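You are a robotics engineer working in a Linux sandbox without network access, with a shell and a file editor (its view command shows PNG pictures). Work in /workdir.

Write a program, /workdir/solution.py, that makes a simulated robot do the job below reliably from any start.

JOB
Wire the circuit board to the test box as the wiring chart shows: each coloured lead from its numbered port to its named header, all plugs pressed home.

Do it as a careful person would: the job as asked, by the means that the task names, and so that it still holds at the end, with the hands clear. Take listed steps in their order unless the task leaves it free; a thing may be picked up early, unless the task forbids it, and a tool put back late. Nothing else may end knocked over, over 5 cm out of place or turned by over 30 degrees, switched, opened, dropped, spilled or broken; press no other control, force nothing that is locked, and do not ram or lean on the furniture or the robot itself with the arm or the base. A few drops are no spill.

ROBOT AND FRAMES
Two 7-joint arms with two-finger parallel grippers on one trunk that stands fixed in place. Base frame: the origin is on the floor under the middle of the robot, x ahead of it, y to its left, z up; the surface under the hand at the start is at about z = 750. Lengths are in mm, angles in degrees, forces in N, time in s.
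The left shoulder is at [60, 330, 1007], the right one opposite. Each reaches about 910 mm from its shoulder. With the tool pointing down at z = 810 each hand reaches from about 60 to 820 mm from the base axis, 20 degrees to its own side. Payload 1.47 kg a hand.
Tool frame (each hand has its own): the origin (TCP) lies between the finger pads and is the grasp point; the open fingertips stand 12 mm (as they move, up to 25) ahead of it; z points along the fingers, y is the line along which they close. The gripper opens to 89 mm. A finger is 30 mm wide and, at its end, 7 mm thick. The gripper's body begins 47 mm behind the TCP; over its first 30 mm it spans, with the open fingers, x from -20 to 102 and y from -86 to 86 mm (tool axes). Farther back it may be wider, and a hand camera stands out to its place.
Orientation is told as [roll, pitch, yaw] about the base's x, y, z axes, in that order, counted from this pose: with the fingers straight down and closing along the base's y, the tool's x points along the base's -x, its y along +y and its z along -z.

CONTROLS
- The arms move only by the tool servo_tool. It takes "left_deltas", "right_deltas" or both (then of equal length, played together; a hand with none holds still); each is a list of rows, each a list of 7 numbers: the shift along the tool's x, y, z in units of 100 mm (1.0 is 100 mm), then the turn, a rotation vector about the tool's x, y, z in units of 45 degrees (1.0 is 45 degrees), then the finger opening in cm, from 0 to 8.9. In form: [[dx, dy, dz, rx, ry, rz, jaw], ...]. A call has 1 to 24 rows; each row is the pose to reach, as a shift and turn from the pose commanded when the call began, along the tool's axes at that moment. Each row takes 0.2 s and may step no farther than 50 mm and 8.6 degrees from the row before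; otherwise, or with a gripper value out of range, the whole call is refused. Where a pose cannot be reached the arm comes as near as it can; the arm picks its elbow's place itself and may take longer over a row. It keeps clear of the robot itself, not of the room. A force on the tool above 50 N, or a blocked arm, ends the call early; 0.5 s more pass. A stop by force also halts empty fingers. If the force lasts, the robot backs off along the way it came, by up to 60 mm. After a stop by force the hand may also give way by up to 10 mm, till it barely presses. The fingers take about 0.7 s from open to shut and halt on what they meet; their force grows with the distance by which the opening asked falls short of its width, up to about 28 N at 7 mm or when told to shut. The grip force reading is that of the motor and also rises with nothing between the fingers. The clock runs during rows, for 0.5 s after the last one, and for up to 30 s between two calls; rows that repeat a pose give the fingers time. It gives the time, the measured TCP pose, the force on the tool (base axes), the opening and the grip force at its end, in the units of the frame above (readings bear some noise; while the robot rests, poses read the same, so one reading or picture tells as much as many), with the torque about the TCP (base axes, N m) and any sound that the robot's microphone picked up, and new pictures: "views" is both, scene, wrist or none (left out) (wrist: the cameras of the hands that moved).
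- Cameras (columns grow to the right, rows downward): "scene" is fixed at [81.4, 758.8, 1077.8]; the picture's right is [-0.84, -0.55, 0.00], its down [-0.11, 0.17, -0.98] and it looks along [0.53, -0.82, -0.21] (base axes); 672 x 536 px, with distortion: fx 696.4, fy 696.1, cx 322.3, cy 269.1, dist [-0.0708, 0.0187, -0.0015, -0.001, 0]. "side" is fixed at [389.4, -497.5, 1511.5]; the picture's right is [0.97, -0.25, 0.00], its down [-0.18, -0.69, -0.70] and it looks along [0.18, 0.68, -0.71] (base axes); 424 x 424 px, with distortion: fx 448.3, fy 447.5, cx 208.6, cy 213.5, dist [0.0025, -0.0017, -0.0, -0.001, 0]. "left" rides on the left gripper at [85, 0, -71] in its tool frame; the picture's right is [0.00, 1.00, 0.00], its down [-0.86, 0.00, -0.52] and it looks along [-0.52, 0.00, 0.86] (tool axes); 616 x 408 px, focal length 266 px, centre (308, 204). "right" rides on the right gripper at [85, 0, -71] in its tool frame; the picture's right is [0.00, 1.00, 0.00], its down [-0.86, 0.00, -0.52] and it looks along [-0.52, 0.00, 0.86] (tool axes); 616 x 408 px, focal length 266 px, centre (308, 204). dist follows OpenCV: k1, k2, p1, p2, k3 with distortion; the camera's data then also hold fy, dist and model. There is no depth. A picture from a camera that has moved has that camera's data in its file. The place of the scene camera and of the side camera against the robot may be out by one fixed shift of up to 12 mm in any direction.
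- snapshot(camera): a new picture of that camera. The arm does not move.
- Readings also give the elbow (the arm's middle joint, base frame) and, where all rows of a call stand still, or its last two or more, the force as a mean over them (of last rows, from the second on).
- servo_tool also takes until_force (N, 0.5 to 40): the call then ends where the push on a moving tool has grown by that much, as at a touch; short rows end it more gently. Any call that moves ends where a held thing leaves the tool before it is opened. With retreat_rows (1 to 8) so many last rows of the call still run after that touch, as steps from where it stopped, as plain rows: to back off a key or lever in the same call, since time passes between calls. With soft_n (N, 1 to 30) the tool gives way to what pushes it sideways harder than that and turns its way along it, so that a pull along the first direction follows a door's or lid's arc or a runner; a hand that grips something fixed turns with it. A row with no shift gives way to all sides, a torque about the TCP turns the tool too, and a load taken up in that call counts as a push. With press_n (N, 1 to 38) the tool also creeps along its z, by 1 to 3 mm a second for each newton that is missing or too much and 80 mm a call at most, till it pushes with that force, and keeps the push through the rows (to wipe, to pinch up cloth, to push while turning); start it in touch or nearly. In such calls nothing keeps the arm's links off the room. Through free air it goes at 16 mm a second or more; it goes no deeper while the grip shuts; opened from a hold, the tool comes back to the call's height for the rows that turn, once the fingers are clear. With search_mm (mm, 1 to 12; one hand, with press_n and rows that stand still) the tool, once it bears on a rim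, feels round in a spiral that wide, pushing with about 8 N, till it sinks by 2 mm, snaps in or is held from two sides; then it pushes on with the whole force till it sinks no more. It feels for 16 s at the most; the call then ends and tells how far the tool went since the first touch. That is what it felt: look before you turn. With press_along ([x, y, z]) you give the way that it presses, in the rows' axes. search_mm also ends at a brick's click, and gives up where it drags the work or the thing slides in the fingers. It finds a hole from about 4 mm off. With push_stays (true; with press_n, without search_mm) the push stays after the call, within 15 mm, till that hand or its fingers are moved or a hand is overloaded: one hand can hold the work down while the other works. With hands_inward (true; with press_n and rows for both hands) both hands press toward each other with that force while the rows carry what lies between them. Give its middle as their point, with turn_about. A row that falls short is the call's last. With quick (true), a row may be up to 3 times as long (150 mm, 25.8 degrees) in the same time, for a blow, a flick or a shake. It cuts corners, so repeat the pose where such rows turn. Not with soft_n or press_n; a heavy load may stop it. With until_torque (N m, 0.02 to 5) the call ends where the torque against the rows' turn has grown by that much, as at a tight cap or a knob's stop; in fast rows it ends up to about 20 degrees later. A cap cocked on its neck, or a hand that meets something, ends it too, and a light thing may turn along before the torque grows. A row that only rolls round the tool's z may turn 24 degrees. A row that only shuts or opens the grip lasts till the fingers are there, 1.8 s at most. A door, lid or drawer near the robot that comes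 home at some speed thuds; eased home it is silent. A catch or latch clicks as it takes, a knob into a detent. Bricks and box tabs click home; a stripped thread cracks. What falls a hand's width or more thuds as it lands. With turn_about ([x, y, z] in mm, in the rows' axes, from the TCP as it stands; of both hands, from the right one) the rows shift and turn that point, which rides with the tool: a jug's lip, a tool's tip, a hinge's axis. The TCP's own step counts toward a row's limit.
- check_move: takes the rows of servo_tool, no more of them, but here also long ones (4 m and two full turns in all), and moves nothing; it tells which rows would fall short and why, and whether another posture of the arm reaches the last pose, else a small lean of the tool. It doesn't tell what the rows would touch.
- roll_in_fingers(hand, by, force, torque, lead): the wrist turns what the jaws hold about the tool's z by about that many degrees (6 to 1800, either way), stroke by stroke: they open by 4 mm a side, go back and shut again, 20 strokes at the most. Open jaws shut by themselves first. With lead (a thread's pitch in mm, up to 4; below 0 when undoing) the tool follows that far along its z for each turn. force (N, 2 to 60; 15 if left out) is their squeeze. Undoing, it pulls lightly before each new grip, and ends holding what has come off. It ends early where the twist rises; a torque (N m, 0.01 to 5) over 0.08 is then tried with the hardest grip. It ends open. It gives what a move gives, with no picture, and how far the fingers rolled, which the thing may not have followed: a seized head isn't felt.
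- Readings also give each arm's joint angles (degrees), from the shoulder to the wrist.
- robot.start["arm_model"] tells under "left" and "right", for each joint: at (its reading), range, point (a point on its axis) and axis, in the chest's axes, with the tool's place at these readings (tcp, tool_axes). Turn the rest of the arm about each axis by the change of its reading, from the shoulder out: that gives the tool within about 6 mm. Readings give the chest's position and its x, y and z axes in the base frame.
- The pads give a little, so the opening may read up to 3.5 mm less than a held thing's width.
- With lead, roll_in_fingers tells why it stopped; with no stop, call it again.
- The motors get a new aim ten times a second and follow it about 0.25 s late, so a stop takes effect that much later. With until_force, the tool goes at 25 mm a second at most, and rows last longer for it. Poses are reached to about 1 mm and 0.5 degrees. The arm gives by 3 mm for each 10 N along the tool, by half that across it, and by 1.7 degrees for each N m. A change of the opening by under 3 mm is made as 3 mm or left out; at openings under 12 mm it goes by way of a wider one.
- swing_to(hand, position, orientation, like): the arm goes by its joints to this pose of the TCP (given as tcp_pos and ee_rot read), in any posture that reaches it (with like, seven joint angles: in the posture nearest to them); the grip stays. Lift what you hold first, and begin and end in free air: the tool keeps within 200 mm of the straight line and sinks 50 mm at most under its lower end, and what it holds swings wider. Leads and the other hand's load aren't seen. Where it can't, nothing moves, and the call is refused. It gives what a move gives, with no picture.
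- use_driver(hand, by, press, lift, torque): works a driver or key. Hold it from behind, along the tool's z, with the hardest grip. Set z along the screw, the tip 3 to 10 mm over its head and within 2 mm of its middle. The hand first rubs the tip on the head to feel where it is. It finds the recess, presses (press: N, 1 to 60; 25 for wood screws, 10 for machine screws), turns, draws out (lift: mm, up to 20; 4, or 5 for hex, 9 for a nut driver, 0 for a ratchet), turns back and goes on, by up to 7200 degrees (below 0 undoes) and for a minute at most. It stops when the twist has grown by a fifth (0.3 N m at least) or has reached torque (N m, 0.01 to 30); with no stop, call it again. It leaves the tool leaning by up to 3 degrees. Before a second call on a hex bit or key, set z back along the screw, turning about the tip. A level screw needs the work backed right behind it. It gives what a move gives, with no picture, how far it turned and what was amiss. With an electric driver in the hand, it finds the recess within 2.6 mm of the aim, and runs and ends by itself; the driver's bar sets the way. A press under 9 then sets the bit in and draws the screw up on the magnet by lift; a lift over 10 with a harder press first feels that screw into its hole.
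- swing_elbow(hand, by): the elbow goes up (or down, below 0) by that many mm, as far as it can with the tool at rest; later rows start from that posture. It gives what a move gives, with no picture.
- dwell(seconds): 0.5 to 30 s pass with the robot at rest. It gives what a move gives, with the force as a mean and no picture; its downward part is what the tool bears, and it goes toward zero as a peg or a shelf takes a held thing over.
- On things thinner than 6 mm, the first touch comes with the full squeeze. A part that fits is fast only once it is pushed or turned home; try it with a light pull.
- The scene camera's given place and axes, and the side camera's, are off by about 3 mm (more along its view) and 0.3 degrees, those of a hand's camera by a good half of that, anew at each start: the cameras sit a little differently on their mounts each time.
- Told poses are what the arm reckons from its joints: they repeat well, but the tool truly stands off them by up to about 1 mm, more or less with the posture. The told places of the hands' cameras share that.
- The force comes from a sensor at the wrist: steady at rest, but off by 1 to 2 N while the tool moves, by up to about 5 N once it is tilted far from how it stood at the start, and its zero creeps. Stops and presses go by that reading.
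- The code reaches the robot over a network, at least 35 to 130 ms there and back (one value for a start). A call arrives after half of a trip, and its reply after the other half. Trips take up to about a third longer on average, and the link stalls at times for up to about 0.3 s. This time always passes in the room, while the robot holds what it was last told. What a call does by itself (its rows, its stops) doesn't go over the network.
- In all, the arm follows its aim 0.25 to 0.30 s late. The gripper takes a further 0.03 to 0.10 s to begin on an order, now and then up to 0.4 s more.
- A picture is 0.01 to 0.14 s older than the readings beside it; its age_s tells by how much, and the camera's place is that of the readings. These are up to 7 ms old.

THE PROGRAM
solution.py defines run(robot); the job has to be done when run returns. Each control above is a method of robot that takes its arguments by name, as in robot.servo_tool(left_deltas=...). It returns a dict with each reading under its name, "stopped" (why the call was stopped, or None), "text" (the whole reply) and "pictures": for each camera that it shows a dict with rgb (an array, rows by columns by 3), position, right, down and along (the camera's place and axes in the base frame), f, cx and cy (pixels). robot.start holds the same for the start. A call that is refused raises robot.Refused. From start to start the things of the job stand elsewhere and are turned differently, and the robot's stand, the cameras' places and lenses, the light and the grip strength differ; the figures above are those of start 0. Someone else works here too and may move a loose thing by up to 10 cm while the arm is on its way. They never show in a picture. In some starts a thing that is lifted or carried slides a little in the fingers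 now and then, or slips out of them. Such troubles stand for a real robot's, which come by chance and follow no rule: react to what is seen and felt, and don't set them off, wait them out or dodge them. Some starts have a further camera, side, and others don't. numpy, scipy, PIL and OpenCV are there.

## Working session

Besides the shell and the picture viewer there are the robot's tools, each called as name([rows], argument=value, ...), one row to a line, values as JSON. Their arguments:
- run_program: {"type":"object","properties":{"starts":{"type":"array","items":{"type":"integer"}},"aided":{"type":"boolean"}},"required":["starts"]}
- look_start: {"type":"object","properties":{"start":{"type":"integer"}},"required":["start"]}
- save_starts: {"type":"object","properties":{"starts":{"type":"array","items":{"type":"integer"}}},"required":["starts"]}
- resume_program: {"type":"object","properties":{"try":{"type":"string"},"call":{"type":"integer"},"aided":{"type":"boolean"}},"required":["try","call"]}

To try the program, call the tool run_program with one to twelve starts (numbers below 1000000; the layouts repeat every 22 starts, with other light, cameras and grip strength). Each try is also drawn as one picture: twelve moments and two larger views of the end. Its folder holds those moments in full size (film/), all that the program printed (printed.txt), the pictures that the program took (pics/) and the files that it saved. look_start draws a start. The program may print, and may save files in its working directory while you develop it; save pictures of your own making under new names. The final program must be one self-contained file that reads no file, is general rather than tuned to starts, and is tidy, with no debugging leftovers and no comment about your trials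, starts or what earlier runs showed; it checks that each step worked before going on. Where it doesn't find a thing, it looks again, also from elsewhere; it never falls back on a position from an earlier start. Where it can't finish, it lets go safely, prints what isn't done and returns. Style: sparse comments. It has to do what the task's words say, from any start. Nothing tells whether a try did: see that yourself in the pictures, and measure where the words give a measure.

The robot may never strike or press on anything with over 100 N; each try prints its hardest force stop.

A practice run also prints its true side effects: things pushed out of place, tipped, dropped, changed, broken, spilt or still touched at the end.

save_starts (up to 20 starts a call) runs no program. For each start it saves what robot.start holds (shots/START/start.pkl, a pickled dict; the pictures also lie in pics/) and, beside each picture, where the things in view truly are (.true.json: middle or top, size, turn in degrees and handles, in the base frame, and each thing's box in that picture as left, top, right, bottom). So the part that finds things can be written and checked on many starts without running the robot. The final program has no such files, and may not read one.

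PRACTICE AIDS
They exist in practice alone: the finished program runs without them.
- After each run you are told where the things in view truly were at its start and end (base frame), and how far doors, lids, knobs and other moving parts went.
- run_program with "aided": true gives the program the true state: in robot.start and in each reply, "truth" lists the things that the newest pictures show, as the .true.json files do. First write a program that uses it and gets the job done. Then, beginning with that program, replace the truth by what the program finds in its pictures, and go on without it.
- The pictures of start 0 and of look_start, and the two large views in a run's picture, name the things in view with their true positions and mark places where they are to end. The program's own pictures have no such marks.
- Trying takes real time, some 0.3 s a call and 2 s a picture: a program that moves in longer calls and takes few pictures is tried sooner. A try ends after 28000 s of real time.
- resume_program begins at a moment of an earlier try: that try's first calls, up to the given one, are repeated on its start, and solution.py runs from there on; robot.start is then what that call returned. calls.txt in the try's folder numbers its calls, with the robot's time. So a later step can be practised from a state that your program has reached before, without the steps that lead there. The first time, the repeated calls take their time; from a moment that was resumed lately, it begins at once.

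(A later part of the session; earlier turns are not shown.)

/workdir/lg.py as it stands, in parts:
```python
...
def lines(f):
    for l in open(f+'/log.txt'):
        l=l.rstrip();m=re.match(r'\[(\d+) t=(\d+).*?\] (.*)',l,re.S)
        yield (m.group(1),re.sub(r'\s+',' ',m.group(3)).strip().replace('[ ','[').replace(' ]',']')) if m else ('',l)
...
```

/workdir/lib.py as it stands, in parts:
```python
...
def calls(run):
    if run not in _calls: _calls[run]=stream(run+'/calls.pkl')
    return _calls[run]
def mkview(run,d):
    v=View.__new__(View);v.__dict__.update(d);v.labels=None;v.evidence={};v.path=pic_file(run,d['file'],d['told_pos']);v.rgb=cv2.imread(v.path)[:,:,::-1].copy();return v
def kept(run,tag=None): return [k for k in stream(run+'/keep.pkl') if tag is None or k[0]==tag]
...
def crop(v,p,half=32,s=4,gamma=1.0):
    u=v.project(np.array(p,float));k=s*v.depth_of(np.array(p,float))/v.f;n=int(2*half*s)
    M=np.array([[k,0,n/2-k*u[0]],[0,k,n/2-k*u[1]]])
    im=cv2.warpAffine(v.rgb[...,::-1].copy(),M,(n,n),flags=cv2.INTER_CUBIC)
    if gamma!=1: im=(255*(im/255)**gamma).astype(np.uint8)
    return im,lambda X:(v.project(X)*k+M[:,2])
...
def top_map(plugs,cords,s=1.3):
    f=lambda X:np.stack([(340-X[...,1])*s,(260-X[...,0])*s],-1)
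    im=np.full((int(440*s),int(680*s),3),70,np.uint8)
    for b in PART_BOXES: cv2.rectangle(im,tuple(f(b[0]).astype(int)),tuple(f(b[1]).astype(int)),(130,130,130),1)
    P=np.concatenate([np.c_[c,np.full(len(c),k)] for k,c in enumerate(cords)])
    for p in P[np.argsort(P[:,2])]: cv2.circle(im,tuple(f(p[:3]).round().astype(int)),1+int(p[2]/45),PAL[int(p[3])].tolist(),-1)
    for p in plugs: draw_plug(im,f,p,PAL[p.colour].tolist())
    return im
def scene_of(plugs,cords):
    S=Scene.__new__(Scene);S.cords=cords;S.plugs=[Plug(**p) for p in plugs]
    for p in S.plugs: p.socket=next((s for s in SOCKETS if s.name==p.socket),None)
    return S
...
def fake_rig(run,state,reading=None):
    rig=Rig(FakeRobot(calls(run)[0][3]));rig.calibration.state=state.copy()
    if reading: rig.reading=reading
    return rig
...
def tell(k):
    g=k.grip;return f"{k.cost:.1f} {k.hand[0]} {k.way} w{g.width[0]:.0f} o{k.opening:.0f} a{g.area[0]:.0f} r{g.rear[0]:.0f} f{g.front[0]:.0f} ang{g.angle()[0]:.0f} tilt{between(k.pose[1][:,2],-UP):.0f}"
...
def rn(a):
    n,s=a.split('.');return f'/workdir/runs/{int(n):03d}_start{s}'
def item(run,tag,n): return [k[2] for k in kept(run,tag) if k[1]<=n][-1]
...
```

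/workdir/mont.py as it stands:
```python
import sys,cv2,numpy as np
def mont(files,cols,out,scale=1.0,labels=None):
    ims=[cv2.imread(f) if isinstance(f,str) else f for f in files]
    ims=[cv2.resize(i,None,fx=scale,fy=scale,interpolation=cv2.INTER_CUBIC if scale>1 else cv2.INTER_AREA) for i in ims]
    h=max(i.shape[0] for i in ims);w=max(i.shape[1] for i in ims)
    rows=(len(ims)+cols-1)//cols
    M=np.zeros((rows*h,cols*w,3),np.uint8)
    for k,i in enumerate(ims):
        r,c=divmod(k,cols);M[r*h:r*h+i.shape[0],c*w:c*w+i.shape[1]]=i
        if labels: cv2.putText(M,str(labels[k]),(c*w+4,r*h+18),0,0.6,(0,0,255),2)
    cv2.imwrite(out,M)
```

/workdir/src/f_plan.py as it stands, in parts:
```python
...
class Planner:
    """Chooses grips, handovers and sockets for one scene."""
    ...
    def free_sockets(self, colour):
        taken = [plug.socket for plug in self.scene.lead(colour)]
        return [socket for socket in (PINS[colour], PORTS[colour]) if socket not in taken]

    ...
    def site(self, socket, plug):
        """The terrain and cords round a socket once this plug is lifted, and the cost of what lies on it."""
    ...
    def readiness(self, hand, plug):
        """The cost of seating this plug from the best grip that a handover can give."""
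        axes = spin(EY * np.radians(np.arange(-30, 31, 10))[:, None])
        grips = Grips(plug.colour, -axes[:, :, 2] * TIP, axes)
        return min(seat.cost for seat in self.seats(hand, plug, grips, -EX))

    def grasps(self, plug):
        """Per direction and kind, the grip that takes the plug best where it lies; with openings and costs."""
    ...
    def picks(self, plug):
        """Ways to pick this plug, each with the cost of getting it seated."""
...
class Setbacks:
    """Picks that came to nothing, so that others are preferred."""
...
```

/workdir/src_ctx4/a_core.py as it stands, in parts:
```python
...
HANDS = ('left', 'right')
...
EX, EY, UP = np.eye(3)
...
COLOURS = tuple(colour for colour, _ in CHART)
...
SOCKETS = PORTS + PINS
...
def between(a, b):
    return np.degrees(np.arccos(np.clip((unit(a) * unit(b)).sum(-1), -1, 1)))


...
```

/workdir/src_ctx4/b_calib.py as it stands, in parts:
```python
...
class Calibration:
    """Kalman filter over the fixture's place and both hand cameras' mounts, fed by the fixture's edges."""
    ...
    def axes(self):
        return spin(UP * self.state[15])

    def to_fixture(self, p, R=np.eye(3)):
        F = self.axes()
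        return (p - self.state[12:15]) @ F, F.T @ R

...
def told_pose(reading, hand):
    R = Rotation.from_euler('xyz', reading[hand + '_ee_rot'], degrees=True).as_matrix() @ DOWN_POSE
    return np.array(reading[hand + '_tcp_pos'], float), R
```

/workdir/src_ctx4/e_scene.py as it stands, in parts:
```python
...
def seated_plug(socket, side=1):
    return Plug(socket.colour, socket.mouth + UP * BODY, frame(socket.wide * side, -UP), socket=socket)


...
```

```bash
cd /workdir && export OMP_NUM_THREADS=1 OPENBLAS_NUM_THREADS=1 && cat > why.py <<'E'
from lib import *
def planner_at(a):
    r,n=a.split(':');run=rn(r);n=int(n);d=item(run,'scene',n)
    rd=[x for x in calls(run) if x[0]<=n][-1][3]
    return Planner(fake_rig(run,d['state'],rd),scene_of(d['plugs'],d['cords']),Setbacks()),d,run
if __name__=='__main__':
  ims=[]
  for a in sys.argv[1:]:
    P,d,run=planner_at(a);print('==',a)
    for p in P.scene.plugs:
        if p.socket: continue
        g=P.grasps(p)
        k=P.picks(p)
        print(COLOURS[p.colour],p.pos,'ax',p.axes[:,2],f'fit {p.fit:.2f} doubt {p.doubt:.2f}','grasp',g and round(g[2].min(),1),'ready',[round(float(P.readiness(h,p)),1) for h in HANDS],[(s.name,round(float(P.site(s,p)[2]),1)) for s in P.free_sockets(p.colour)],[tell(x)[:16] for x in k[:3]])
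    ims.append(top_map(P.scene.plugs,P.scene.cords,1.0))
  mont(ims,2,'v/a.png',labels=sys.argv[1:])
E
python why.py 15.55:842 15.55:970 15.46:626 15.46:880 15.54:1127 15.48:1296
```

```text
== 15.55:842
blue [-56.23 109.7   17.75] ax [-0.83 -0.56 -0.01] fit 0.75 doubt 0.87 grasp 2.9 ready [2.7, inf] [('port 1', 1.5)] ['15.6 l shift w12', '21.4 r shift w12']
== 15.55:970
blue [ 13.85 198.25   9.86] ax [-0.86  0.5  -0.02] fit 0.92 doubt 0.86 grasp None ready [2.7, inf] [('port 1', 1.5)] []
== 15.46:626
orange [   1.47 -198.82    5.97] ax [ 0.95 -0.33 -0.  ] fit 0.89 doubt 0.89 grasp 1.4 ready [inf, 2.6] [('port 6', 1.5)] ['13.7 r shift w16']
== 15.46:880
orange [  58.17 -207.      5.93] ax [ 0.77 -0.64 -0.  ] fit 0.95 doubt 0.85 grasp 0.2 ready [inf, 2.8] [('port 6', 1.5)] ['12.3 r shift w16', '16.5 r pass twic', '19.3 l shift w16']
== 15.54:1127
white [ 23.71 198.53  10.42] ax [-0.95  0.3  -0.08] fit 0.93 doubt 0.96 grasp 3.6 ready [3.1, 6.0] [('port 4', 1.5)] ['15.1 l pass twic', '17.1 l shift w12']
== 15.48:1296
blue [15.42 61.78 28.51] ax [ 0.03  0.96 -0.29] fit 0.58 doubt 0.91 grasp 1.2 ready [0.7, 0.7] [('FAN', 0.0), ('port 1', 1.5)] ['9.0 l pass twice', '9.3 r pass twice', '9.3 l pass w12 o']
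green [ -71.72 -185.89   14.22] ax [0.83 0.56 0.04] fit 0.80 doubt 0.80 grasp 0.8 ready [8.5, 8.1] [('port 3', 6.5)] ['12.3 r shift w16', '13.9 r pass twic', '14.9 l shift w16']
```

View /workdir/v/a.png

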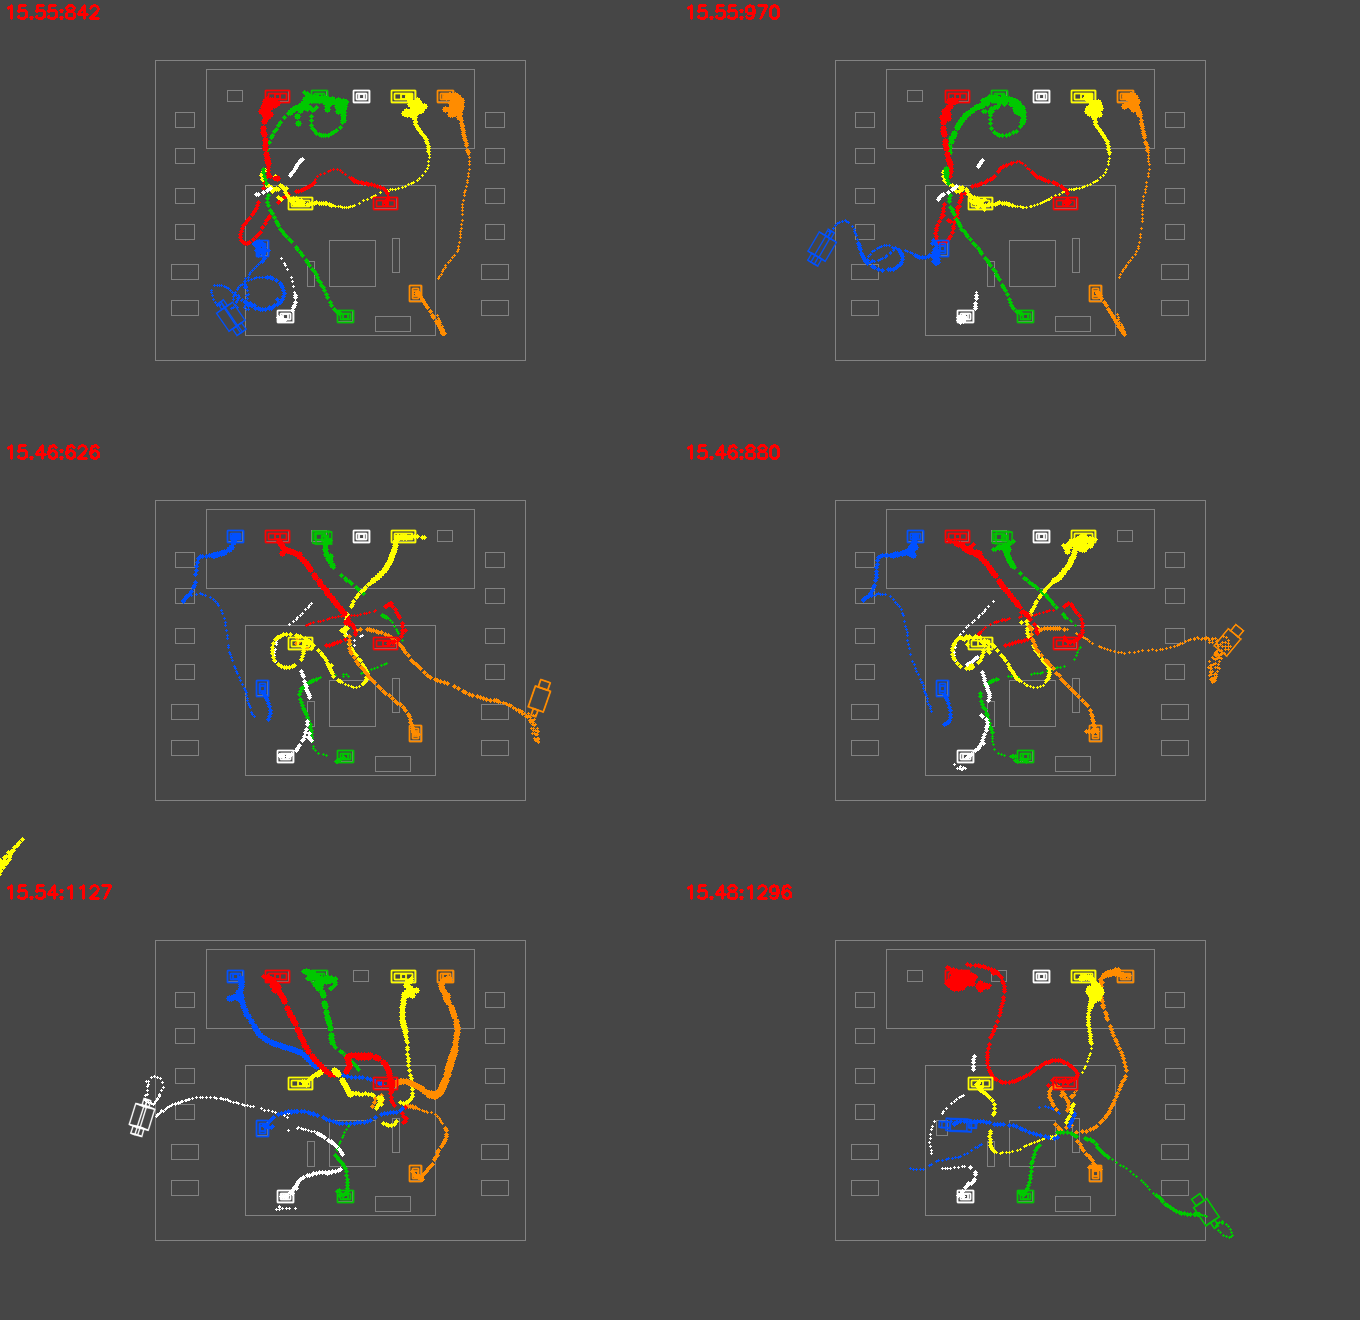

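```bash
cd /workdir && ls runs/015_start44 runs/015_start44/film | head -40; for s in 44 46 49 50 53; do echo == $s; python lg.py 15.$s -a -g'seated\?' | tail -12 | awk '{$1="";$2="";print}' ; done
```

```text
runs/015_start44:
calls.pkl
calls.txt
film
film.png
keep.pkl
log.txt
pics
printed.txt
solution.py

runs/015_start44/film:
00_0s.png
01_67s.png
02_139s.png
03_229s.png
04_373s.png
05_598s.png
06_836s.png
07_1087s.png
08_1344s.png
09_1661s.png
10_2054s.png
11_2455s.png
== 44
  FAN [1.2 -0.1 0.9] 5.51 0.66 210.08
  port 1 [0. -0.3 -0.5] 2.21 0.71 178.38
  port 2 [-0.1 0.3 -0.1] 1.18 0.83 297.13
  POWER [-1.4 -0. 0.9] 2.77 0.92 472.67
  USB [-0.4 -0.2 -0.1] 1.47 0.8 271.09
  port 3 [-1.3 0.4 -0.] 3.17 0.46 149.23
  SERIAL [0.3 -0.1 -0.1] 4.64 0.6 122.26
  port 4 [-0. -0.2 -0.1] 1.22 0.82 118.49
  CPU [-1.1 0. -0.1] 2.85 0.82 348.25
  port 5 [-1. -0.2 0.7] 3.71 0.83 308.68
  PANEL [0.8 0.5 0.9] 3.95 0.86 253.07
  port 6 [0.2 0.6 -0.3] 1.26 0.88 250.02
== 46
  FAN [-0.9 -0.7 0.2] 3.22 0.5 189.82
  port 1 [0.2 -0.4 -0.8] 2.62 0.78 228.44
  POWER [-0.3 -0.2 -0.2] 0.87 0.84 333.17
  port 2 [-0.9 0.2 -0.2] 4.99 0.83 300.76
  USB [-0.3 0.4 0.1] 0.5 0.82 274.14
  port 3 [-0.9 -1.9 2.5] 3.46 0.53 151.57
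  port 4 [-0.1 -0.2 -0.1] 1.75 0.67 87.62
  SERIAL [-0.5 0. -0.3] 1.3 0.78 131.33
  CPU [-0.2 0.2 -0.1] 1.02 0.8 329.01
  port 5 [0.1 -0.3 -0.3] 1.81 0.85 322.8
  PANEL [0.6 -0.1 0.3] 3.7 0.92 328.9
  port 6 [-0. -0.2 -0.4] 2.65 0.87 261.46
== 49
  FAN [-0.3 0. -0.2] 0.25 0.86 334.87
  port 1 [0.1 0.1 -0.7] 2.29 0.77 282.33
  POWER [0. -0.1 0.1] 2.73 0.61 312.2
  port 2 [-1.5 -0.9 1.2] 5.84 0.81 377.85
  USB [0.3 -0.1 -0.] 1.75 0.8 227.4
  port 3 [0. -0.3 -1.1] 1.47 0.76 269.65
  SERIAL [-0.3 -0.1 -0.6] 1.41 0.81 203.31
  port 4 [0.2 -0.5 -0.8] 0.27 0.79 102.91
  CPU [0. 0.1 -0.3] 2.21 0.95 500.88
  port 5 [0. -0.8 -0.9] 1.17 0.77 377.55
  port 6 [-0.1 0. -0.7] 1.94 0.88 325.37
  PANEL [-0.3 -1.3 0.8] 5.85 0.9 359.78
== 50
  port 1 [0.2 -0.1 0.4] 2.62 0.78 304.74
  FAN [0.1 0.3 -0.1] 0.77 0.55 186.91
  POWER [0.2 -0.4 -0.4] 2.59 0.9 374.05
  port 2 [-0.1 0.6 -0.9] 0.94 0.86 373.24
  USB [-0.6 1.3 1.5] 7.39 0.8 212.17
  port 3 [0.3 0.3 -0.8] 1.9 0.73 270.96
  SERIAL [0. 0.3 -0.3] 2.13 0.79 149.53
  port 4 [0.1 -0.4 -0.5] 0.45 0.7 89.43
  CPU [0. 0.5 -0.4] 2.03 0.82 413.19
  port 5 [0.1 -0.7 -0.3] 1.73 0.9 415.36
  PANEL [-0.4 -0.2 -0.2] 2.36 0.91 380.8
  port 6 [0.4 -0.3 -0.8] 2.45 0.86 322.16
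== 53
  FAN [-0. 0.4 -0.1] 0.81 0.72 277.59
  port 1 [1.4 -1.3 0.9] 5.3 0.71 181.14
  POWER [-0.4 0.5 -0.2] 0.42 0.86 394.33
  port 2 [-0. 0.8 -0.3] 2.15 0.87 308.72
  USB [-0.6 0. -0.2] 1.13 0.76 220.74
  port 3 [0.2 0.3 -0.3] 1.31 0.61 179.9
  SERIAL [0.2 -0.9 0.4] 4.19 0.68 131.27
  port 4 [-0. -0. -0.5] 1.61 0.66 87.98
  CPU [-0.2 0.4 -0.] 1.84 0.78 356.1
  port 5 [0.1 -0.3 -0.2] 1.31 0.83 320.72
  PANEL [0.8 0.6 0.5] 4.39 0.91 313.25
  port 6 [0.2 -0. -0.6] 0.43 0.88 313.5
```

```bash
cd /workdir && h(){ echo "== $1 $2"; python lg.py 15.$1 -a -g"seated\? $2" | sed -E 's/seated\? (port .|[A-Z]+) //' | awk 'NR>1{printf "%s:%s,%s,%s/%.0f  ",$1,$2,$3,$4,$5}' | tr -d '[]' | cut -c1-900; echo; }; h 46 "port 3"; h 49 "port 2"; h 50 USB; h 53 "port 1"; h 44 "port 3"; h 44 FAN
```

```text
== 46 port 3
170:0.1,-0.8,-0.6/2  213:0.2,-0.9,-0.4/2  230:0.,-0.7,-0.8/3  241:0.3,-0.7,-0.5/2  278:0.1,-0.7,-0.7/2  292:0.2,-0.6,-0.3/1  380:0.1,-0.2,-0.2/2  394:-1.5,-1.1,1.5/5  420:-1.,-0.8,0.6/2  482:-0.9,-1.4,0.8/7  498:-0.8,-0.9,2./2  512:-0.8,-1.2,0.8/8  559:-1.,-1.3,2.1/2  594:-1.,-1.5,1.7/6  610:-1.,-1.1,2.1/1  626:-1.1,-1.8,2.6/4  642:-0.9,-1.3,2.1/4  658:-0.9,-1.6,1.5/5  674:-1.,-0.7,1.8/1  690:-1.,-1.6,1.9/4  706:-1.,-1.,2./1  719:-0.8,-1.7,1.5/5  730:-0.9,-1.4,1.7/6  747:-0.9,-1.7,2.5/4  758:-0.9,-0.9,1.5/5  771:-0.9,-1.7,2./4  787:-1.1,-0.8,1.7/1  803:-0.8,-1.9,2.3/5  817:-0.9,-0.5,1.6/2  834:-0.9,-1.7,2.6/3  848:-0.8,-0.7,1.1/3  864:-0.9,-1.9,2.4/3  880:-1.1,-1.,2.3/0  896:-0.9,-1.6,2./4  910:-0.9,-0.6,1.9/1  927:-0.8,-1.9,2./3  941:-0.8,-0.6,1.8/2  958:-0.7,-1.7,1.7/5  972:-0.9,-0.5,1.7/1  988:-0.8,-1.5,1.7/5  1004:-0.8,-0.7,1.6/1  1020:-0.8,-1.8,1.7/4  1035:-0.8,-0.6,1.7/1  1052:-0.8

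== 49 port 2
222:-0.2,0.9,-0.4/2  236:0.1,0.8,-0.4/2  253:-0.3,0.9,-0.9/3  297:0.1,0.8,-0.3/2  348:-0.1,0.9,-0.4/2  366:-1.8,-0.4,0.9/11  379:-1.3,0.6,0.1/7  393:-1.7,-0.2,1.3/7  420:-1.2,0.3,0.3/7  445:-1.6,-0.2,1.2/11  458:-1.2,0.1,1./8  474:-1.6,-0.3,1.7/11  505:-1.2,-0.8,2.3/6  516:-1.5,-0.2,1.7/10  529:-1.1,0.1,1.1/7  542:-1.7,0.2,1./10  555:-1.2,0.7,0.2/7  566:-1.5,0.2,0.9/10  580:-1.,0.4,-0.3/7  594:-1.5,-0.2,0.4/11  607:-1.2,0.2,0.5/9  618:-1.6,0.2,0./10  641:-1.2,0.3,0.1/8  673:-1.5,0.1,0.6/12  687:-1.4,-0.3,0.9/7  731:-1.5,0.2,0.5/12  745:-1.2,0.5,0.4/8  761:-1.4,0.4,0.3/9  796:-1.5,-0.9,1.2/6  

== 50 USB
71:-0.7,0.6,0.4/1  104:-0.3,1.1,1.7/0  129:-0.3,0.7,0.7/3  174:-0.3,0.8,2./0  208:-0.2,0.4,1.1/4  242:-0.3,0.6,2.1/1  253:-0.4,0.4,0.9/2  270:-0.2,0.9,2.2/2  278:-0.6,0.2,1.1/2  289:-0.5,0.6,2.3/1  324:-0.6,0.,0.9/2  388:-0.4,0.6,2.1/1  433:-0.9,1.3,1.7/7  450:-0.3,0.5,2./1  464:-0.3,1.,1.1/8  506:-0.5,0.4,1.9/1  523:-0.7,1.4,1.6/7  534:-0.5,0.6,2./1  570:-0.6,1.3,1.5/7  

== 53 port 1
913:1.4,-1.,0.7/3  921:1.3,-0.9,0.1/7  934:1.5,-1.3,0.6/3  950:1.,-0.7,0.8/9  964:1.4,-1.3,0.8/6  981:1.,-0.5,0.6/10  1005:1.4,-1.3,0.9/5  

== 44 port 3
643:0.1,-0.1,-0.4/1  657:0.4,0.1,-0.4/2  673:0.2,-0.2,-0.6/1  689:0.4,0.,-0.3/1  726:0.1,-0.1,-0.4/1  744:-0.4,1.7,0.3/3  760:-0.4,-0.2,-1.3/5  776:-1.5,1.2,-0.3/5  792:-0.5,-0.3,-0.9/5  806:-1.3,1.6,0.9/5  823:-0.5,-0.5,-1.2/4  837:-1.3,1.1,1.1/3  854:-0.7,-0.3,-1./5  891:-1.3,0.4,-0./3  

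== 44 FAN
267:-0.4,-1.2,0.7/5  292:-0.5,-1.2,1.1/6  318:-0.4,-1.,2./2  381:-0.3,-0.9,0.6/5  398:0.1,-0.8,0.7/3  444:-1.,-0.2,0.9/4  480:-0.9,-0.7,1./2  494:-0.9,-0.2,0.8/3  537:-0.3,-0.2,1.2/1  551:-0.3,-0.2,0.9/4  562:-0.4,-0.3,0.6/2  578:-0.1,-0.1,1./3  643:1.2,-0.1,0.8/6  657:1.1,-0.2,1./6  673:1.3,-0.2,0.8/6  689:1.1,-0.1,1./6  726:1.2,-0.2,0.8/6  744:1.1,-0.7,0.9/5  760:1.2,0.3,0.5/3  776:1.3,-0.4,1.1/4  792:1.1,0.1,0.7/5  806:1.1,-0.4,1./4  823:1.,0.4,0.7/4  837:1.2,-0.4,1.4/5  854:1.3,0.1,0.7/4  891:1.2,-0.1,0.9/6  
```

```bash
cd /workdir && export OMP_NUM_THREADS=1 && python lg.py 15.50 -a -r50:71 -w170 | grep -v "^.* go None" | head -30; python lg.py 15.49 -a -r200:222 -gprobe;  python lg.py 15.53 -a -r818:913 -g'probe|seat |held' | tail -5
cat > t22.py <<'E'
from lib import *
out=[]
for a in sys.argv[1:]:
    r,n,s=a.split(':');run=rn(r);d=item(run,'scene',int(n));S=[x for x in SOCKETS if x.name==s.replace('_',' ')][0]
    V=[mkview(run,v) for v in d['views']];P=seated_plug(S)
    V=sorted(V,key=lambda v:-abs(between(v.pos-P.pos,UP)))[:6]
    for v in V:
        im,f=crop(v,P.pos-UP*4,22,4.5,.8);out.append(im)
mont(out,6,'v/a.png')
E
python t22.py 15.50:570:USB 15.50:570:SERIAL 15.46:1110:port_3 15.49:796:port_2
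```

```text
== 015_start50
51 carry None [-0.4 -0.1 -0.2] [0.2 0.3 0.1] 12.0 [26. 33. 19. 94. -13. 55. -41.]
52 held [0.6 0.7] 0.0 fit 0.79 362.45 [0. -0. -1.3] [0. 0.4 0.1]
52 area [148.7] angle [0.4] cost 0.62
59 probe (0, 0) [-0.5 0.9] 7.7 7.3@4/0 6.6@9/0 4.8@12/1 0.5@12/1SNAP 0.5 [0. 0.3 -0.3] 12.0
62 let go STOP the force on the tool changed by [-0.1 -0.3 -0.6] [-57.1 -6.9 85.9]
64 let go STOP the force on the tool changed by [0.1 -0.1 -0.9] [-60.3 14.9 81.5]
71 shares [0.7 0.6 0.9 0.7 0.8 0.6 0.7 0.6]
71 seated? POWER [0.1 -0.1 -0.4] 1.7 0.93 420.63
71 seated? USB [-0.7 0.6 0.4] 0.65 0.58 154.75
71 survey [2, 2, 2, 2, 2, 2] 2 []
71 STEP 2 3.2 l white [-74.5 234.6 5.9] pass w16 o29 a84 r14 f-22 ang90 tilt0 [3.2 4.6 6. 6.2 6.5 7.3 7.8 7.8]
== 015_start49
210 probe (0, 0) [0. -0.3] 7.9 7.5@4/3 7.3@9/4 5.6@11/1 0.8@10/3SNAP 0.8 [0.1 0. 0.5] 23.9
852 probe (-1.8, 0) [-3.1 -2.2] 10.5 9.2@6/2 8.3@10/3 7.9@13/3 7.8@16/1 7.8@22/1 7.8 [-0.4 0.6 1.9] 12.0
864 probe (0, 1.7) [0.9 -0.6] 11.2 9.9@5/2 9.0@9/2 8.8@13/2 8.5@18/3 8.2@22/3 7.9@25/3 7.9 [-0.8 0.8 2.2] 12.0
877 probe (0, -1.7) [-2.7 -1.6] 11.0 10.1@5/1 9.6@9/1 9.1@13/2 8.9@17/2 7.3@21/2 7.3@25/3 7.3 [-0.7 0.9 3.5] 12.0
889 probe (1.8, 1.7) [6.6 -0.5] 10.7 9.9@5/1 8.5@8/2 8.1@13/2 7.3@17/3 7.3@21/2 7.2@26/2 7.2 [-1. 1.6 3.4] 12.0
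901 probe (-1.8, -1.7) [-0.8 -0.4] 9.7 9.0@4/1 5.7@6/4 3.7@10/1 -0.6@12/2SNAP -0.7 [-0.8 0.7 2.2] 12.0
```

View /workdir/v/a.png

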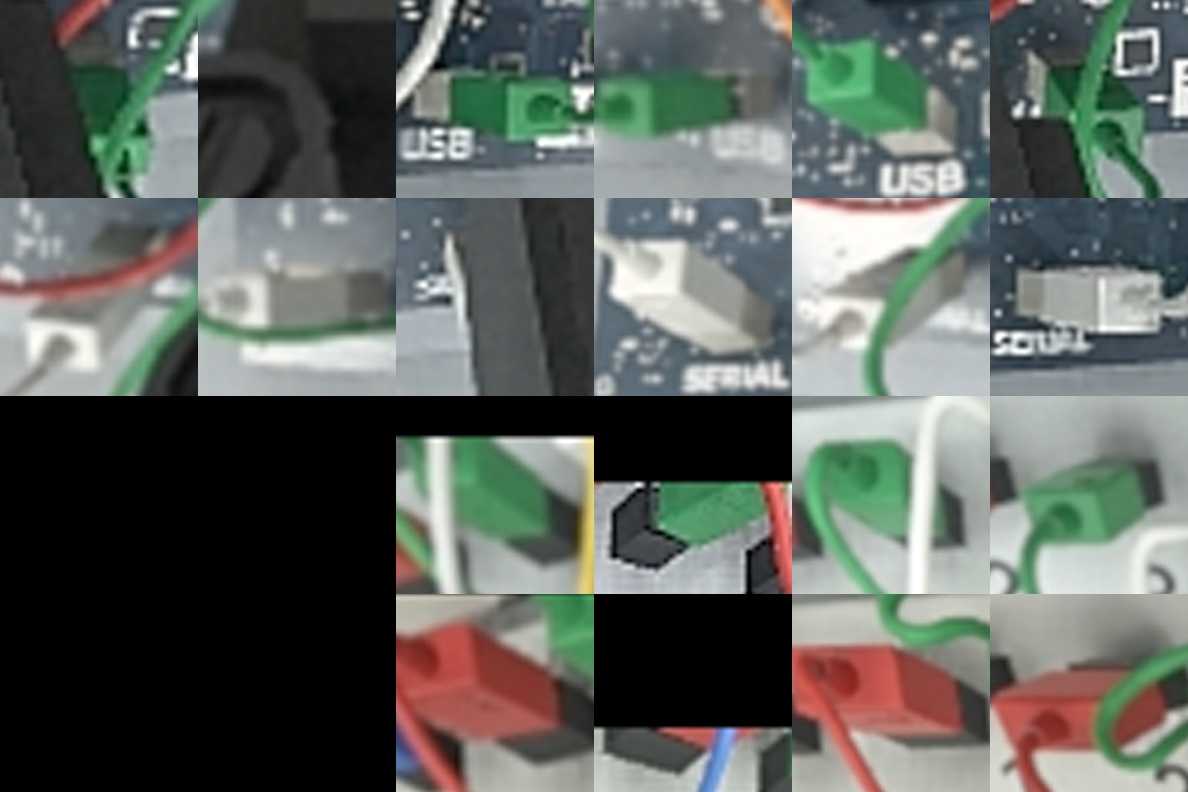

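```bash
cd /workdir && export OMP_NUM_THREADS=1 && cat > t23.py <<'E'
from lib import *
import lg
rows=[]
for run in lg.rn('15'):
    C=calls(run)
    for i,(n,name,kw,r) in enumerate(C):
        if 'heard: snap' in r.get('text',''):
            h='left' if 'left_deltas' in kw else 'right'
            z=[C[j][3][h+'_tcp_pos'][2] for j in range(i-2,min(i+2,len(C)))];f=[C[j][3][h+'_ft_force'][2] for j in range(i-2,min(i+2,len(C)))]
            rows.append([z[0]-z[3],z[1]-z[3],z[2]-z[3],*f])
R=np.array(rows);print(len(R));print(R[np.argsort(R[:,1])][:25]);print(R[np.argsort(-R[:,2])][:12])
E
python t23.py; python lg.py 15 -g'let go STOP' | awk '/==/{printf "\n%s ",$2} !/==/{printf "%s ",$1}'
```

```text
149
[[ 1.   0.7  0.  12.9 26.1  4.7  1.8]
 [ 3.1  0.8  0.5 12.  14.1 23.  23. ]
 [ 4.7  2.6  0.1 12.6 16.5 18.7 21.4]
 [ 4.5  2.9  0.4  8.9 12.  14.  17.5]
 [ 4.2  3.3  0.  10.9 14.3 16.1 20.3]
 [ 5.1  3.4  0.   8.3 11.1 13.3 17.7]
 [ 6.   3.4  0.2 13.4 15.2 16.6 22. ]
 [ 4.6  3.5  0.1 10.8 16.  17.3 21.9]
 [ 4.2  3.5  0.  13.2 15.7 17.1 24.3]
 [ 4.9  3.6  0.  10.  16.1 17.2 22.5]
 [ 4.5  3.6  0.  11.1 15.6 16.2 21.3]
 [ 5.5  3.7  0.4  8.8 13.3 10.8 24.5]
 [ 4.9  3.7  0.  11.5 17.8 16.7 23.4]
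 [ 4.8  3.7  0.1  9.8 15.1 12.2 20.6]
 [ 4.8  3.8  0.1 10.1 14.7 11.9 20.4]
 [ 5.   3.8  0.  11.8 17.3 17.5 21.6]
 [ 7.5  3.8  0.1 13.3 13.3 14.8 22.6]
 [ 6.1  3.8  0.1  7.  12.6 12.8 17.3]
 [ 4.7  3.8  0.   8.8 13.5 12.7 19.8]
 [ 5.   3.8 -0.1  9.2 13.4 12.7 20. ]
 [ 4.6  3.8  0.  11.9 16.  15.5 21.6]
 [ 5.8  3.8  0.   9.4 11.4 14.5 22. ]
 [ 5.1  3.9 -0.1 11.  14.6 15.  20.6]
 [ 4.2  3.9  0.  18.  20.7 21.  26.7]
 [ 5.3  3.9  0.   8.6 12.4 10.1 18.6]]
[[ 5.9  4.9  0.7 14.5 20.5 19.7 24.4]
 [ 6.7  5.   0.7  3.5  9.6  7.1 17.1]
 [ 3.1  0.8  0.5 12.  14.1 23.  23. ]
 [ 5.2  4.1  0.4 11.1 15.4 15.7 21.9]
 [ 5.5  3.7  0.4  8.8 13.3 10.8 24.5]
 [ 4.5  2.9  0.4  8.9 12.  14.  17.5]
 [ 4.7  4.1  0.4 10.9 14.4 15.2 19.9]
 [ 7.3  4.3  0.3 13.7 12.8 17.3 21.4]
 [ 5.9  4.3  0.3  8.4 11.9 12.2 18.4]
 [ 6.7  5.   0.3  4.6  7.8  7.1 20.7]
 [ 6.7  4.8  0.3 12.1 11.8 10.7 18.5]
 [ 6.6  5.   0.3  3.7  9.4  7.3 18.5]]

015_start44 177 200 202 204 206 208 210 260 735 
015_start45 
015_start46 115 432 434 436 438 440 442 
015_start47 316 494 496 498 500 502 504 1029 1214 1216 1218 1220 1222 1224 
015_start48 
015_start49 129 130 131 133 357 
015_start50 62 64 
015_start51 163 650 1207 1208 
015_start52 150 152 154 156 158 160 345 383 385 387 389 391 393 401 731 
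015_start53 306 
015_start54 157 1240 
015_start55 710 
```

```bash
cd /workdir && export OMP_NUM_THREADS=1 && cat > t24.py <<'E'
from lib import *
import lg,re
for run in lg.rn(sys.argv[1]):
    C=calls(run);L=list(lg.lines(run));K=kept(run,'scene')
    for i,(n,name,kw,r) in enumerate(C):
        s=r.get('stopped')
        if s and 'changed by' not in s:
            c=Calibration();c.state=([k for k in K if k[1]<=n] or K)[-1][2]['state']
            prev=[b for m,b in L if m and int(m)<n and not b.startswith('seated')][-1]
            nxt=[b for m,b in L if m and int(m)>=n and not b.startswith('seated')][0]
            hs=[h for h in HANDS if h+'_deltas' in kw]
            print(run[-2:],n,s[9:75],kw.get('until_force'),[(h[0],c.to_fixture(*told_pose(r,h))[0].round().tolist(),round(r[h+'_gripper_width'])) for h in hs],'|',prev[:28],'|',nxt[:14])
E
python t24.py 15
```

```text
46 633 n row 1 (right hand): the force on the tool passed its limit at 50 4.0 [('r', [29.0, -203.0, 41.0], 2)] | carry None [-0.3 0.8 -0.8] [ | carry STOP the
47 96 n row 1 (left hand): the held thing left the tool; the commanded p 7.0 [('l', [-42.0, -10.0, 63.0], 12)] | shut 12.0 [12.] [128.4] [-3. | carry STOP the
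47 248 n row 4 (left hand): the held thing left the tool; the commanded p None [('l', [-0.0, 127.0, 149.0], 13)] | in None [-0.1 0. -0.6] [264. | took 12.8 [12.
47 259 n row 2 (left hand): the force on the tool passed its limit at 50  None [('l', [76.0, -46.0, 87.0], 3)] | HEARD: THUD | probe (0, 0) [
47 315 n row 3 (left hand): the held thing left the tool; the commanded p None [('r', [1.0, -178.0, 150.0], 32)] | took 16.0 [16.] [-0.8 3. 1.] | let go STOP th
47 316 n row 2 (left hand): the force on the tool passed its limit at 50  4.0 [('r', [1.0, -210.0, 175.0], 32)] | took 16.0 [16.] [-0.8 3. 1.] | let go STOP th
48 764 n row 15 (left hand): the force on the tool passed its limit at 56 None [('l', [31.0, 110.0, 221.0], 31), ('r', [-43.0, 11.0, 197.0], 32)] | let go None [-0.1 -0.1 -0.4] | go STOP the fo
48 765 n row 3 (left hand): the force on the tool passed its limit at 51  None [('l', [-36.0, 116.0, 211.0], 31), ('r', [-99.0, 3.0, 175.0], 32)] | go STOP the force on the too | go STOP the fo
48 878 n row 1 (left hand): the force on the tool passed its limit at 50  7.0 [('l', [11.0, 73.0, 79.0], 2)] | cord 2.3 [0.8 -0.4 -0.1] | HEARD: POP
48 914 n row 3 (left hand): the held thing left the tool; the commanded p 12.0 [('l', [30.0, 111.0, 130.0], 0)] | carry STOP the force on the  | carry STOP the
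48 1000 n row 1 (left hand): the held thing left the tool; the commanded p 7.0 [('l', [8.0, 69.0, 97.0], 0)] | cord 1.6 [2.4 0.6 2.] | carry STOP the
49 129 n row 1 (right hand): the held thing left the tool; the commanded  4.0 [('l', [63.0, 233.0, 150.0], 32)] | took 11.5 [12.] [-0.6 0.8 0. | let go STOP th
49 130 n row 1 (right hand): the held thing left the tool; the commanded  4.0 [('l', [63.0, 235.0, 151.0], 32)] | let go STOP the held thing l | let go STOP th
49 498 n row 15 (right hand): the force on the tool passed its limit at 5 None [('l', [22.0, 104.0, 222.0], 32), ('r', [-11.0, 60.0, 177.0], 32)] | let go None [0. -0.2 0.] [-0 | go STOP the fo
49 501 n row 4 (right hand): the force on the tool passed its limit at 56 None [('l', [-35.0, 109.0, 218.0], 32), ('r', [-65.0, 62.0, 160.0], 32)] | go STOP the force on the too | go STOP the fo
49 624 n row 1 (right hand): the held thing left the tool; the commanded  7.0 [('r', [53.0, 128.0, 77.0], 17)] | shut 16.4 [16.] [56.1] [0.3  | carry STOP the
49 626 n row 1 (right hand): the held thing left the tool; the commanded  7.0 [('r', [54.0, 127.0, 98.0], 16)] | handover 4.0 [0. 50. 150.] [ | carry STOP the
49 627 n row 2 (right hand): the held thing left the tool; the commanded  9.5 [('r', [53.0, 128.0, 100.0], 16)] | carry STOP the held thing le | carry STOP the
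51 37 n row 3 (left hand): the force on the tool passed its limit at 50  None [('l', [29.0, -68.0, 54.0], 13)] | down None [-0.1 1.6 -0.] [-0 | shut 12.8 [12.
51 39 n row 2 (left hand): the held thing left the tool; the commanded p 9.5 [('l', [30.0, -69.0, 63.0], 13)] | carry STOP the force on the  | carry STOP the
51 41 n row 1 (left hand): the force on the tool passed its limit at 50  7.0 [('l', [32.0, -73.0, 76.0], 3)] | lay down [6.8 -215.5 40.6] | carry STOP the
51 492 n row 2 (left hand): the held thing left the tool; the commanded p None [('r', [-21.0, -14.0, 195.0], 32)] | took 12.1 [12.] [-0.9 -1.3 1 | let go None [-
51 902 n row 4 (left hand): the held thing left the tool; the commanded p None [('l', [10.0, -20.0, 199.0], 16)] | in None [-0.9 0. 0.7] [186.] | took 16.0 [16.
51 1207 n row 4 (left hand): the held thing left the tool; the commanded p 4.0 [('r', [-105.0, -204.0, 250.0], 28)] | took 16.0 [16.] [-0.5 2.2 0. | let go STOP th
51 1208 n row 1 (left hand): the held thing left the tool; the commanded p 4.0 [('r', [-105.0, -204.0, 249.0], 28)] | let go STOP the held thing l | let go STOP th
51 1212 n row 19 (left hand): the held thing left the tool; the commanded  7.0 [('l', [145.0, 8.0, 174.0], 16)] | seat left port 3 tool [[1.0, | carry STOP the
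51 1214 n row 7 (left hand): the held thing left the tool; the commanded p None [('l', [164.0, 21.0, 120.0], 16), ('r', [-239.0, -430.0, 282.0], 32)] | carry None [0.3 0.6 -0.5] [1 | go STOP the he
52 162 n row 3 (left hand): the force on the tool passed its limit at 50  None [('l', [71.0, -66.0, 158.0], 28)] | let go STOP the force on the | go STOP the fo
52 478 n row 4 (left hand): the force on the tool passed its limit at 50  None [('l', [145.0, -71.0, 90.0], 0)] | probe (0, 0) [4.9 9.2] 5.9 4 | carry None [0.
52 685 n row 17 (left hand): the force on the tool passed its limit at 53 None [('l', [-8.0, -2.0, 175.0], 32), ('r', [24.0, -99.0, 231.0], 32)] | let go None [0.3 1.6 -0.9] [ | go STOP the fo
52 688 n row 4 (left hand): the force on the tool passed its limit at 57  None [('l', [-83.0, -8.0, 157.0], 32), ('r', [-98.0, -112.0, 180.0], 32)] | go STOP the force on the too | go STOP the fo
53 306 n row 1 (left hand): the held thing left the tool; the commanded p 4.0 [('r', [1.0, -143.0, 166.0], 40)] | took 23.9 [24.] [-0.9 2.3 2. | let go STOP th
54 423 n row 3 (right hand): the held thing left the tool; the commanded  None [('r', [-135.0, -13.0, 30.0], 16)] | down None [0.2 0.5 0.1] [1.1 | shut 16.0 [16.
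54 461 n row 1 (left hand): the held thing left the tool; the commanded p None [('l', [159.0, -22.0, 107.0], 11)] | area [139.8] angle [3.6] cos | probe (0, 0) [
54 806 n row 3 (left hand): the force on the tool passed its limit at 50  None [('l', [-67.0, -119.0, 208.0], 32), ('r', [-11.0, -188.0, 228.0], 32)] | go None l [-16. -608. -102.2 | go STOP the fo
55 794 n row 4 (right hand): the held thing left the tool; the commanded  None [('r', [8.0, 87.0, 171.0], 12)] | in None [0.2 0.6 0.2] [121.3 | took 12.4 [12.
```

```bash
cd /workdir && export OMP_NUM_THREADS=1 && python lg.py 15.48 -a -r753:767 -w170 | grep -v seated; python lg.py 15.52 -a -r680:692 -w170 | grep -v seated; python lg.py 15.54 -a -r791:810 -w170 | grep -v seated; python - <<'E'
from lib import *
for a,ns in (('15.48',(763,764,765)),('15.49',(497,498,499,500,501)),('15.52',(684,685,686,687,688)),('15.54',(804,805,806))):
    for n,name,kw,r in calls(rn(a)):
        if n in ns: print(a,n,name,list(r['pictures']),[(r[h+'_tcp_pos'],r[h+'_ft_force']) for h in HANDS])
print([r['text'] for n,name,kw,r in calls(rn('15.48')) if n==764][0][:600])
E
```

```text
== 015_start48
753 shares [0.7 0.8 0.9 0.9 0.7 0.6 0.7 0.8]
753 survey [2, 2, 2, 2, 2, 2] 9 []
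753 STEP 23 12.6 r TUG white [100. 12.7 23.1] fit0.9 at [85. 6.6 49.6] tilt0 [9.9 12.6 13.2 13.2 13.4 13.8 14.9 15.8]
754 go None r [-0.6 -1.1 -0.8] [13. 45. 24. 67. -18. 72. -71.] l [0.2 -0.1 0.3] [-14. 17. -1. 79. 0. 84. -15.]
756 down None [0.9 -0.7 0.8] [-0.8 -0.6 1.]
757 cord 2.3 [-0.9 -0.3 0.7]
758 carry None [-0.3 0.5 0.] [-0.5 -0.2 0.1] 2.3 [13. 46. 23. 68. -18. 70. -71.]
758 lay down [-88.5 230.5 28.9]
759 HEARD: POP, POP
759 carry STOP the force on the tool changed by [49.3 -64. 94.7] [-0.2 -1.6 -0.1] 2.3 [25. 46. 34. 68. -25. 73. -102.]
762 let go None [-0.1 -0.1 -0.4] [-39.5 167.2 219.4]
764 go STOP the force on the tool passed its l [19.4 1. 12.9] [9. 12. 16. 107. 1. 46. 28.] r [-54.1 119.9 -10.7] [15. 6. 21. 120. -13. 37. -24.]
765 go STOP the force on the tool passed its l [150. 4.7 48.6] [12. -3. 15. 132. -3. 25. 36.] r [73.5 114.2 14.5] [16. -2. 22. 136. -18. 24. -9.]
766 go None l [15.7 -5.4 8.] [14. -14. 3. 143. 30. 24. -3.] r [7. 9.3 6.9] [15. -18. -6. 146. 31. 27. -12.]
767 go None l [0.3 0.4 -1.] [15. 38. 4. 63. 4. 73. 18.] r [0. -0. -1.2] [13. 34. -1. 70. 9. 72. 10.]
767 shares [0.7 0.7 0.1 0.7 0.8 0.7 0.7 0.7]
767 survey [2, 2, 2, 2, 2, 2] 7 ['POWER', 'port 3']
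767 STEP 24 9.6 l TUG green [156.7 32.8 72.1] fit0.7 at [123.8 40.9 73.1] tilt25 [9.6 9.6 10. 10. 11.9 11.9 12.3 12.5]
== 015_start52
683 let go None [0.3 1.6 -0.9] [61.4 -102.8 184.5]
685 go STOP the force on the tool passed its l [-19.4 -110.6 -32.5] [55. 15. -18. 118. -29. 20. -8.] r [12.7 10.2 23.1] [71. 8. -52. 114. 14. 43. 14.]
688 go STOP the force on the tool passed its l [102.5 -118.8 -5.2] [65. 8. -24. 130. -49. 15. 26.] r [87.8 -1.3 18.2] [60. -19. -36. 150. -42. 21. 63.]
689 go None l [-3.2 1.7 -5.5] [59. -23. -45. 149. -7. 18. 24.] r [56.7 11.4 40.1] [75. -27. -65. 135. -14. 29. 23.]
690 go None l [0.1 -0.1 0.] [43. 46. -46. 61. 39. 81. 3.] r [0.2 -0.4 -0.5] [161. -45. -127. 68. -29. 76. 29.]
691 go None r [0.6 0.6 -0.2] [118. -26. -123. 79. -21. 87. -7.]
691 untwist right [117.8 -25.6 -122.9 78.6 -21.3 86.8 -6.6]
692 shares [0.5 0.8 0.7 0.5 0.7 0.7 0.6 0.8]
692 survey [2, 2, 2, 2, 2, 2] 10 []
692 STEP 22 11.3 l TUG white [7.9 175.6 14.5] fit0.9 at [46.2 129.8 23.7] tilt0 [11.3 11.9 12. 13.4 15.6 16.6]
== 015_start54
791 shares [0.7 0.6 0.7 0.7 0.5 0.4 0.6 0.5]
791 survey [2, 2, 2, 2, 2, 2] 8 []
791 STEP 35 12.0 l TUG orange [49.1 -30.2 71.5] fit0.8 at [23.8 -54.7 66.3] tilt0 [12. 12.1 13.6 15. 16.2 16.3 17. 17.4]
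792 go None l [0.7 0.9 -0.5] [4. 29. 29. 91. -15. 64. -98.] r [0.2 0.2 0.] [27. 21. -41. 79. 14. 85. -14.]
794 down None [-0.7 -0.3 0.3] [-0. -0.6 -0.7]
795 cord 2.6 [-0. -0.9 -0.5]
796 HEARD: POP
796 carry STOP the force on the tool changed by [0.3 0. -6.5] [-0.2 -0.8 -0.2] 2.6 [3. 30. 29. 94. -16. 61. -98.]
796 SETBACK the lead could not be carried
796 lay down [22.4 -230.5 32.5]
797 carry None [-0.1 0. -2.4] [-0.2 -0.3 -0.2] 2.6 [24. 47. 25. 85. -47. 45. -108.]
798 carry STOP the force on the tool changed by [0.5 0.4 11.7] [-0.3 -0.5 -0.1] 2.6 [24. 48. 25. 84. -47. 44. -108.]
800 let go None [1.1 -0.2 -2.5] [-13.4 -230.1 178.9]
802 HEARD: THUD
802 go fell short l [-34.7 -230. 7.2] [11. 11. 28. 112. -21. 42. -75.] r [21.1 -76.8 28.9] [50. 13. -26. 105. 12. 46. 22.]
805 go None l [-16. -608. -102.2] [11. 9. 28. 113. -20. 43. -75.] r [207.3 -73.4 74.3] [51. 10. -26. 109. 10. 44. 24.]
806 go STOP the force on the tool passed its l [-0.1 -331.2 0.9] [12. 6. 29. 118. -20. 43. -74.] r [56.4 24.6 21.1] [53. 2. -26. 121. 8. 35. 27.]
807 go None l [-0.9 -0.2 -2.1] [0. 32. 6. 74. 4. 72. 5.] r [-0.1 0.4 2.4] [38. 40. -22. 63. 20. 73. 17.]
808 go None r [-0.1 -0.3 -0.1] [101. 40. -38. 89. -25. 54. 82.] l [1. -0.1 -1.4] [5. 22. -46. 79. 16. 86. -40.]
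809 go None r [-239.9 610.4 -155.1] [101. 40. -38. 89. -25. 54. 82.]
809 untwist right [101. 39.6 -37.5 89. -24.7 53.9 81.7]
810 shares [0.6 0.5 0.5 0.6 0.5 0.6 0.5 0.7]
810 survey [2, 2, 2, 2, 2, 2] 7 ['PANEL']
810 STEP 36 9.8 r orange [-25.5 -196. 13.9] direct w16 o24 a106 r-10 f-4 ang40 tilt31 [9.8 14. 15.2 15.3 16.4 16.7 16.8 17.3]
15.48 763 servo_tool ['right'] [([601.2, 474.4, 1067.3], [0.4, 0.3, -0.4]), ([523.3, 137.1, 969.1], [-0.7, -0.7, 0.2])]
15.48 764 servo_tool ['right', 'left'] [([593.4, 79.6, 970.1], [8.2, 5.0, -2.7]), ([520.0, -19.0, 946.5], [-9.1, -5.7, 6.2])]
15.48 765 servo_tool ['right', 'left'] [([527.2, 85.5, 960.2], [3.9, 13.4, 2.7]), ([464.3, -26.8, 925.0], [-15.1, -18.4, 0.2])]
15.49 497 servo_tool ['right'] [([611.5, 426.5, 1064.7], [-0.1, 1.8, 0.7]), ([564.6, 151.7, 914.4], [-0.1, 0.3, 0.8])]
15.49 498 servo_tool [] [([586.7, 24.1, 971.6], [-0.1, 1.9, 0.2]), ([554.2, -20.0, 926.7], [-0.5, 0.9, 0.1])]Traceback (most recent call last):
  File "<stdin>", line 4, in <module>
KeyError: 'left_tcp_pos'
```

```bash
cd /workdir && export OMP_NUM_THREADS=1 && cat > mp.py <<'E'
from lib import *
ims=[];lab=[]
for a in sys.argv[1:]:
    r,ns=a.split(':');K=kept(rn(r),'scene')
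    for n in ns.split(','):
        d=[k[2] for k in K if k[1]<=int(n)][-1];S=scene_of(d['plugs'],d['cords'])
        ims.append(top_map(S.plugs,S.cords,0.85)[15:360,55:520]);lab.append(f'{r}:{n}')
mont(ims,3,'v/a.png',labels=lab)
E
python mp.py 15.48:8,90,189,265,356,442,580,753,859 15.47:7,227,367
```

```text
(no output)
```

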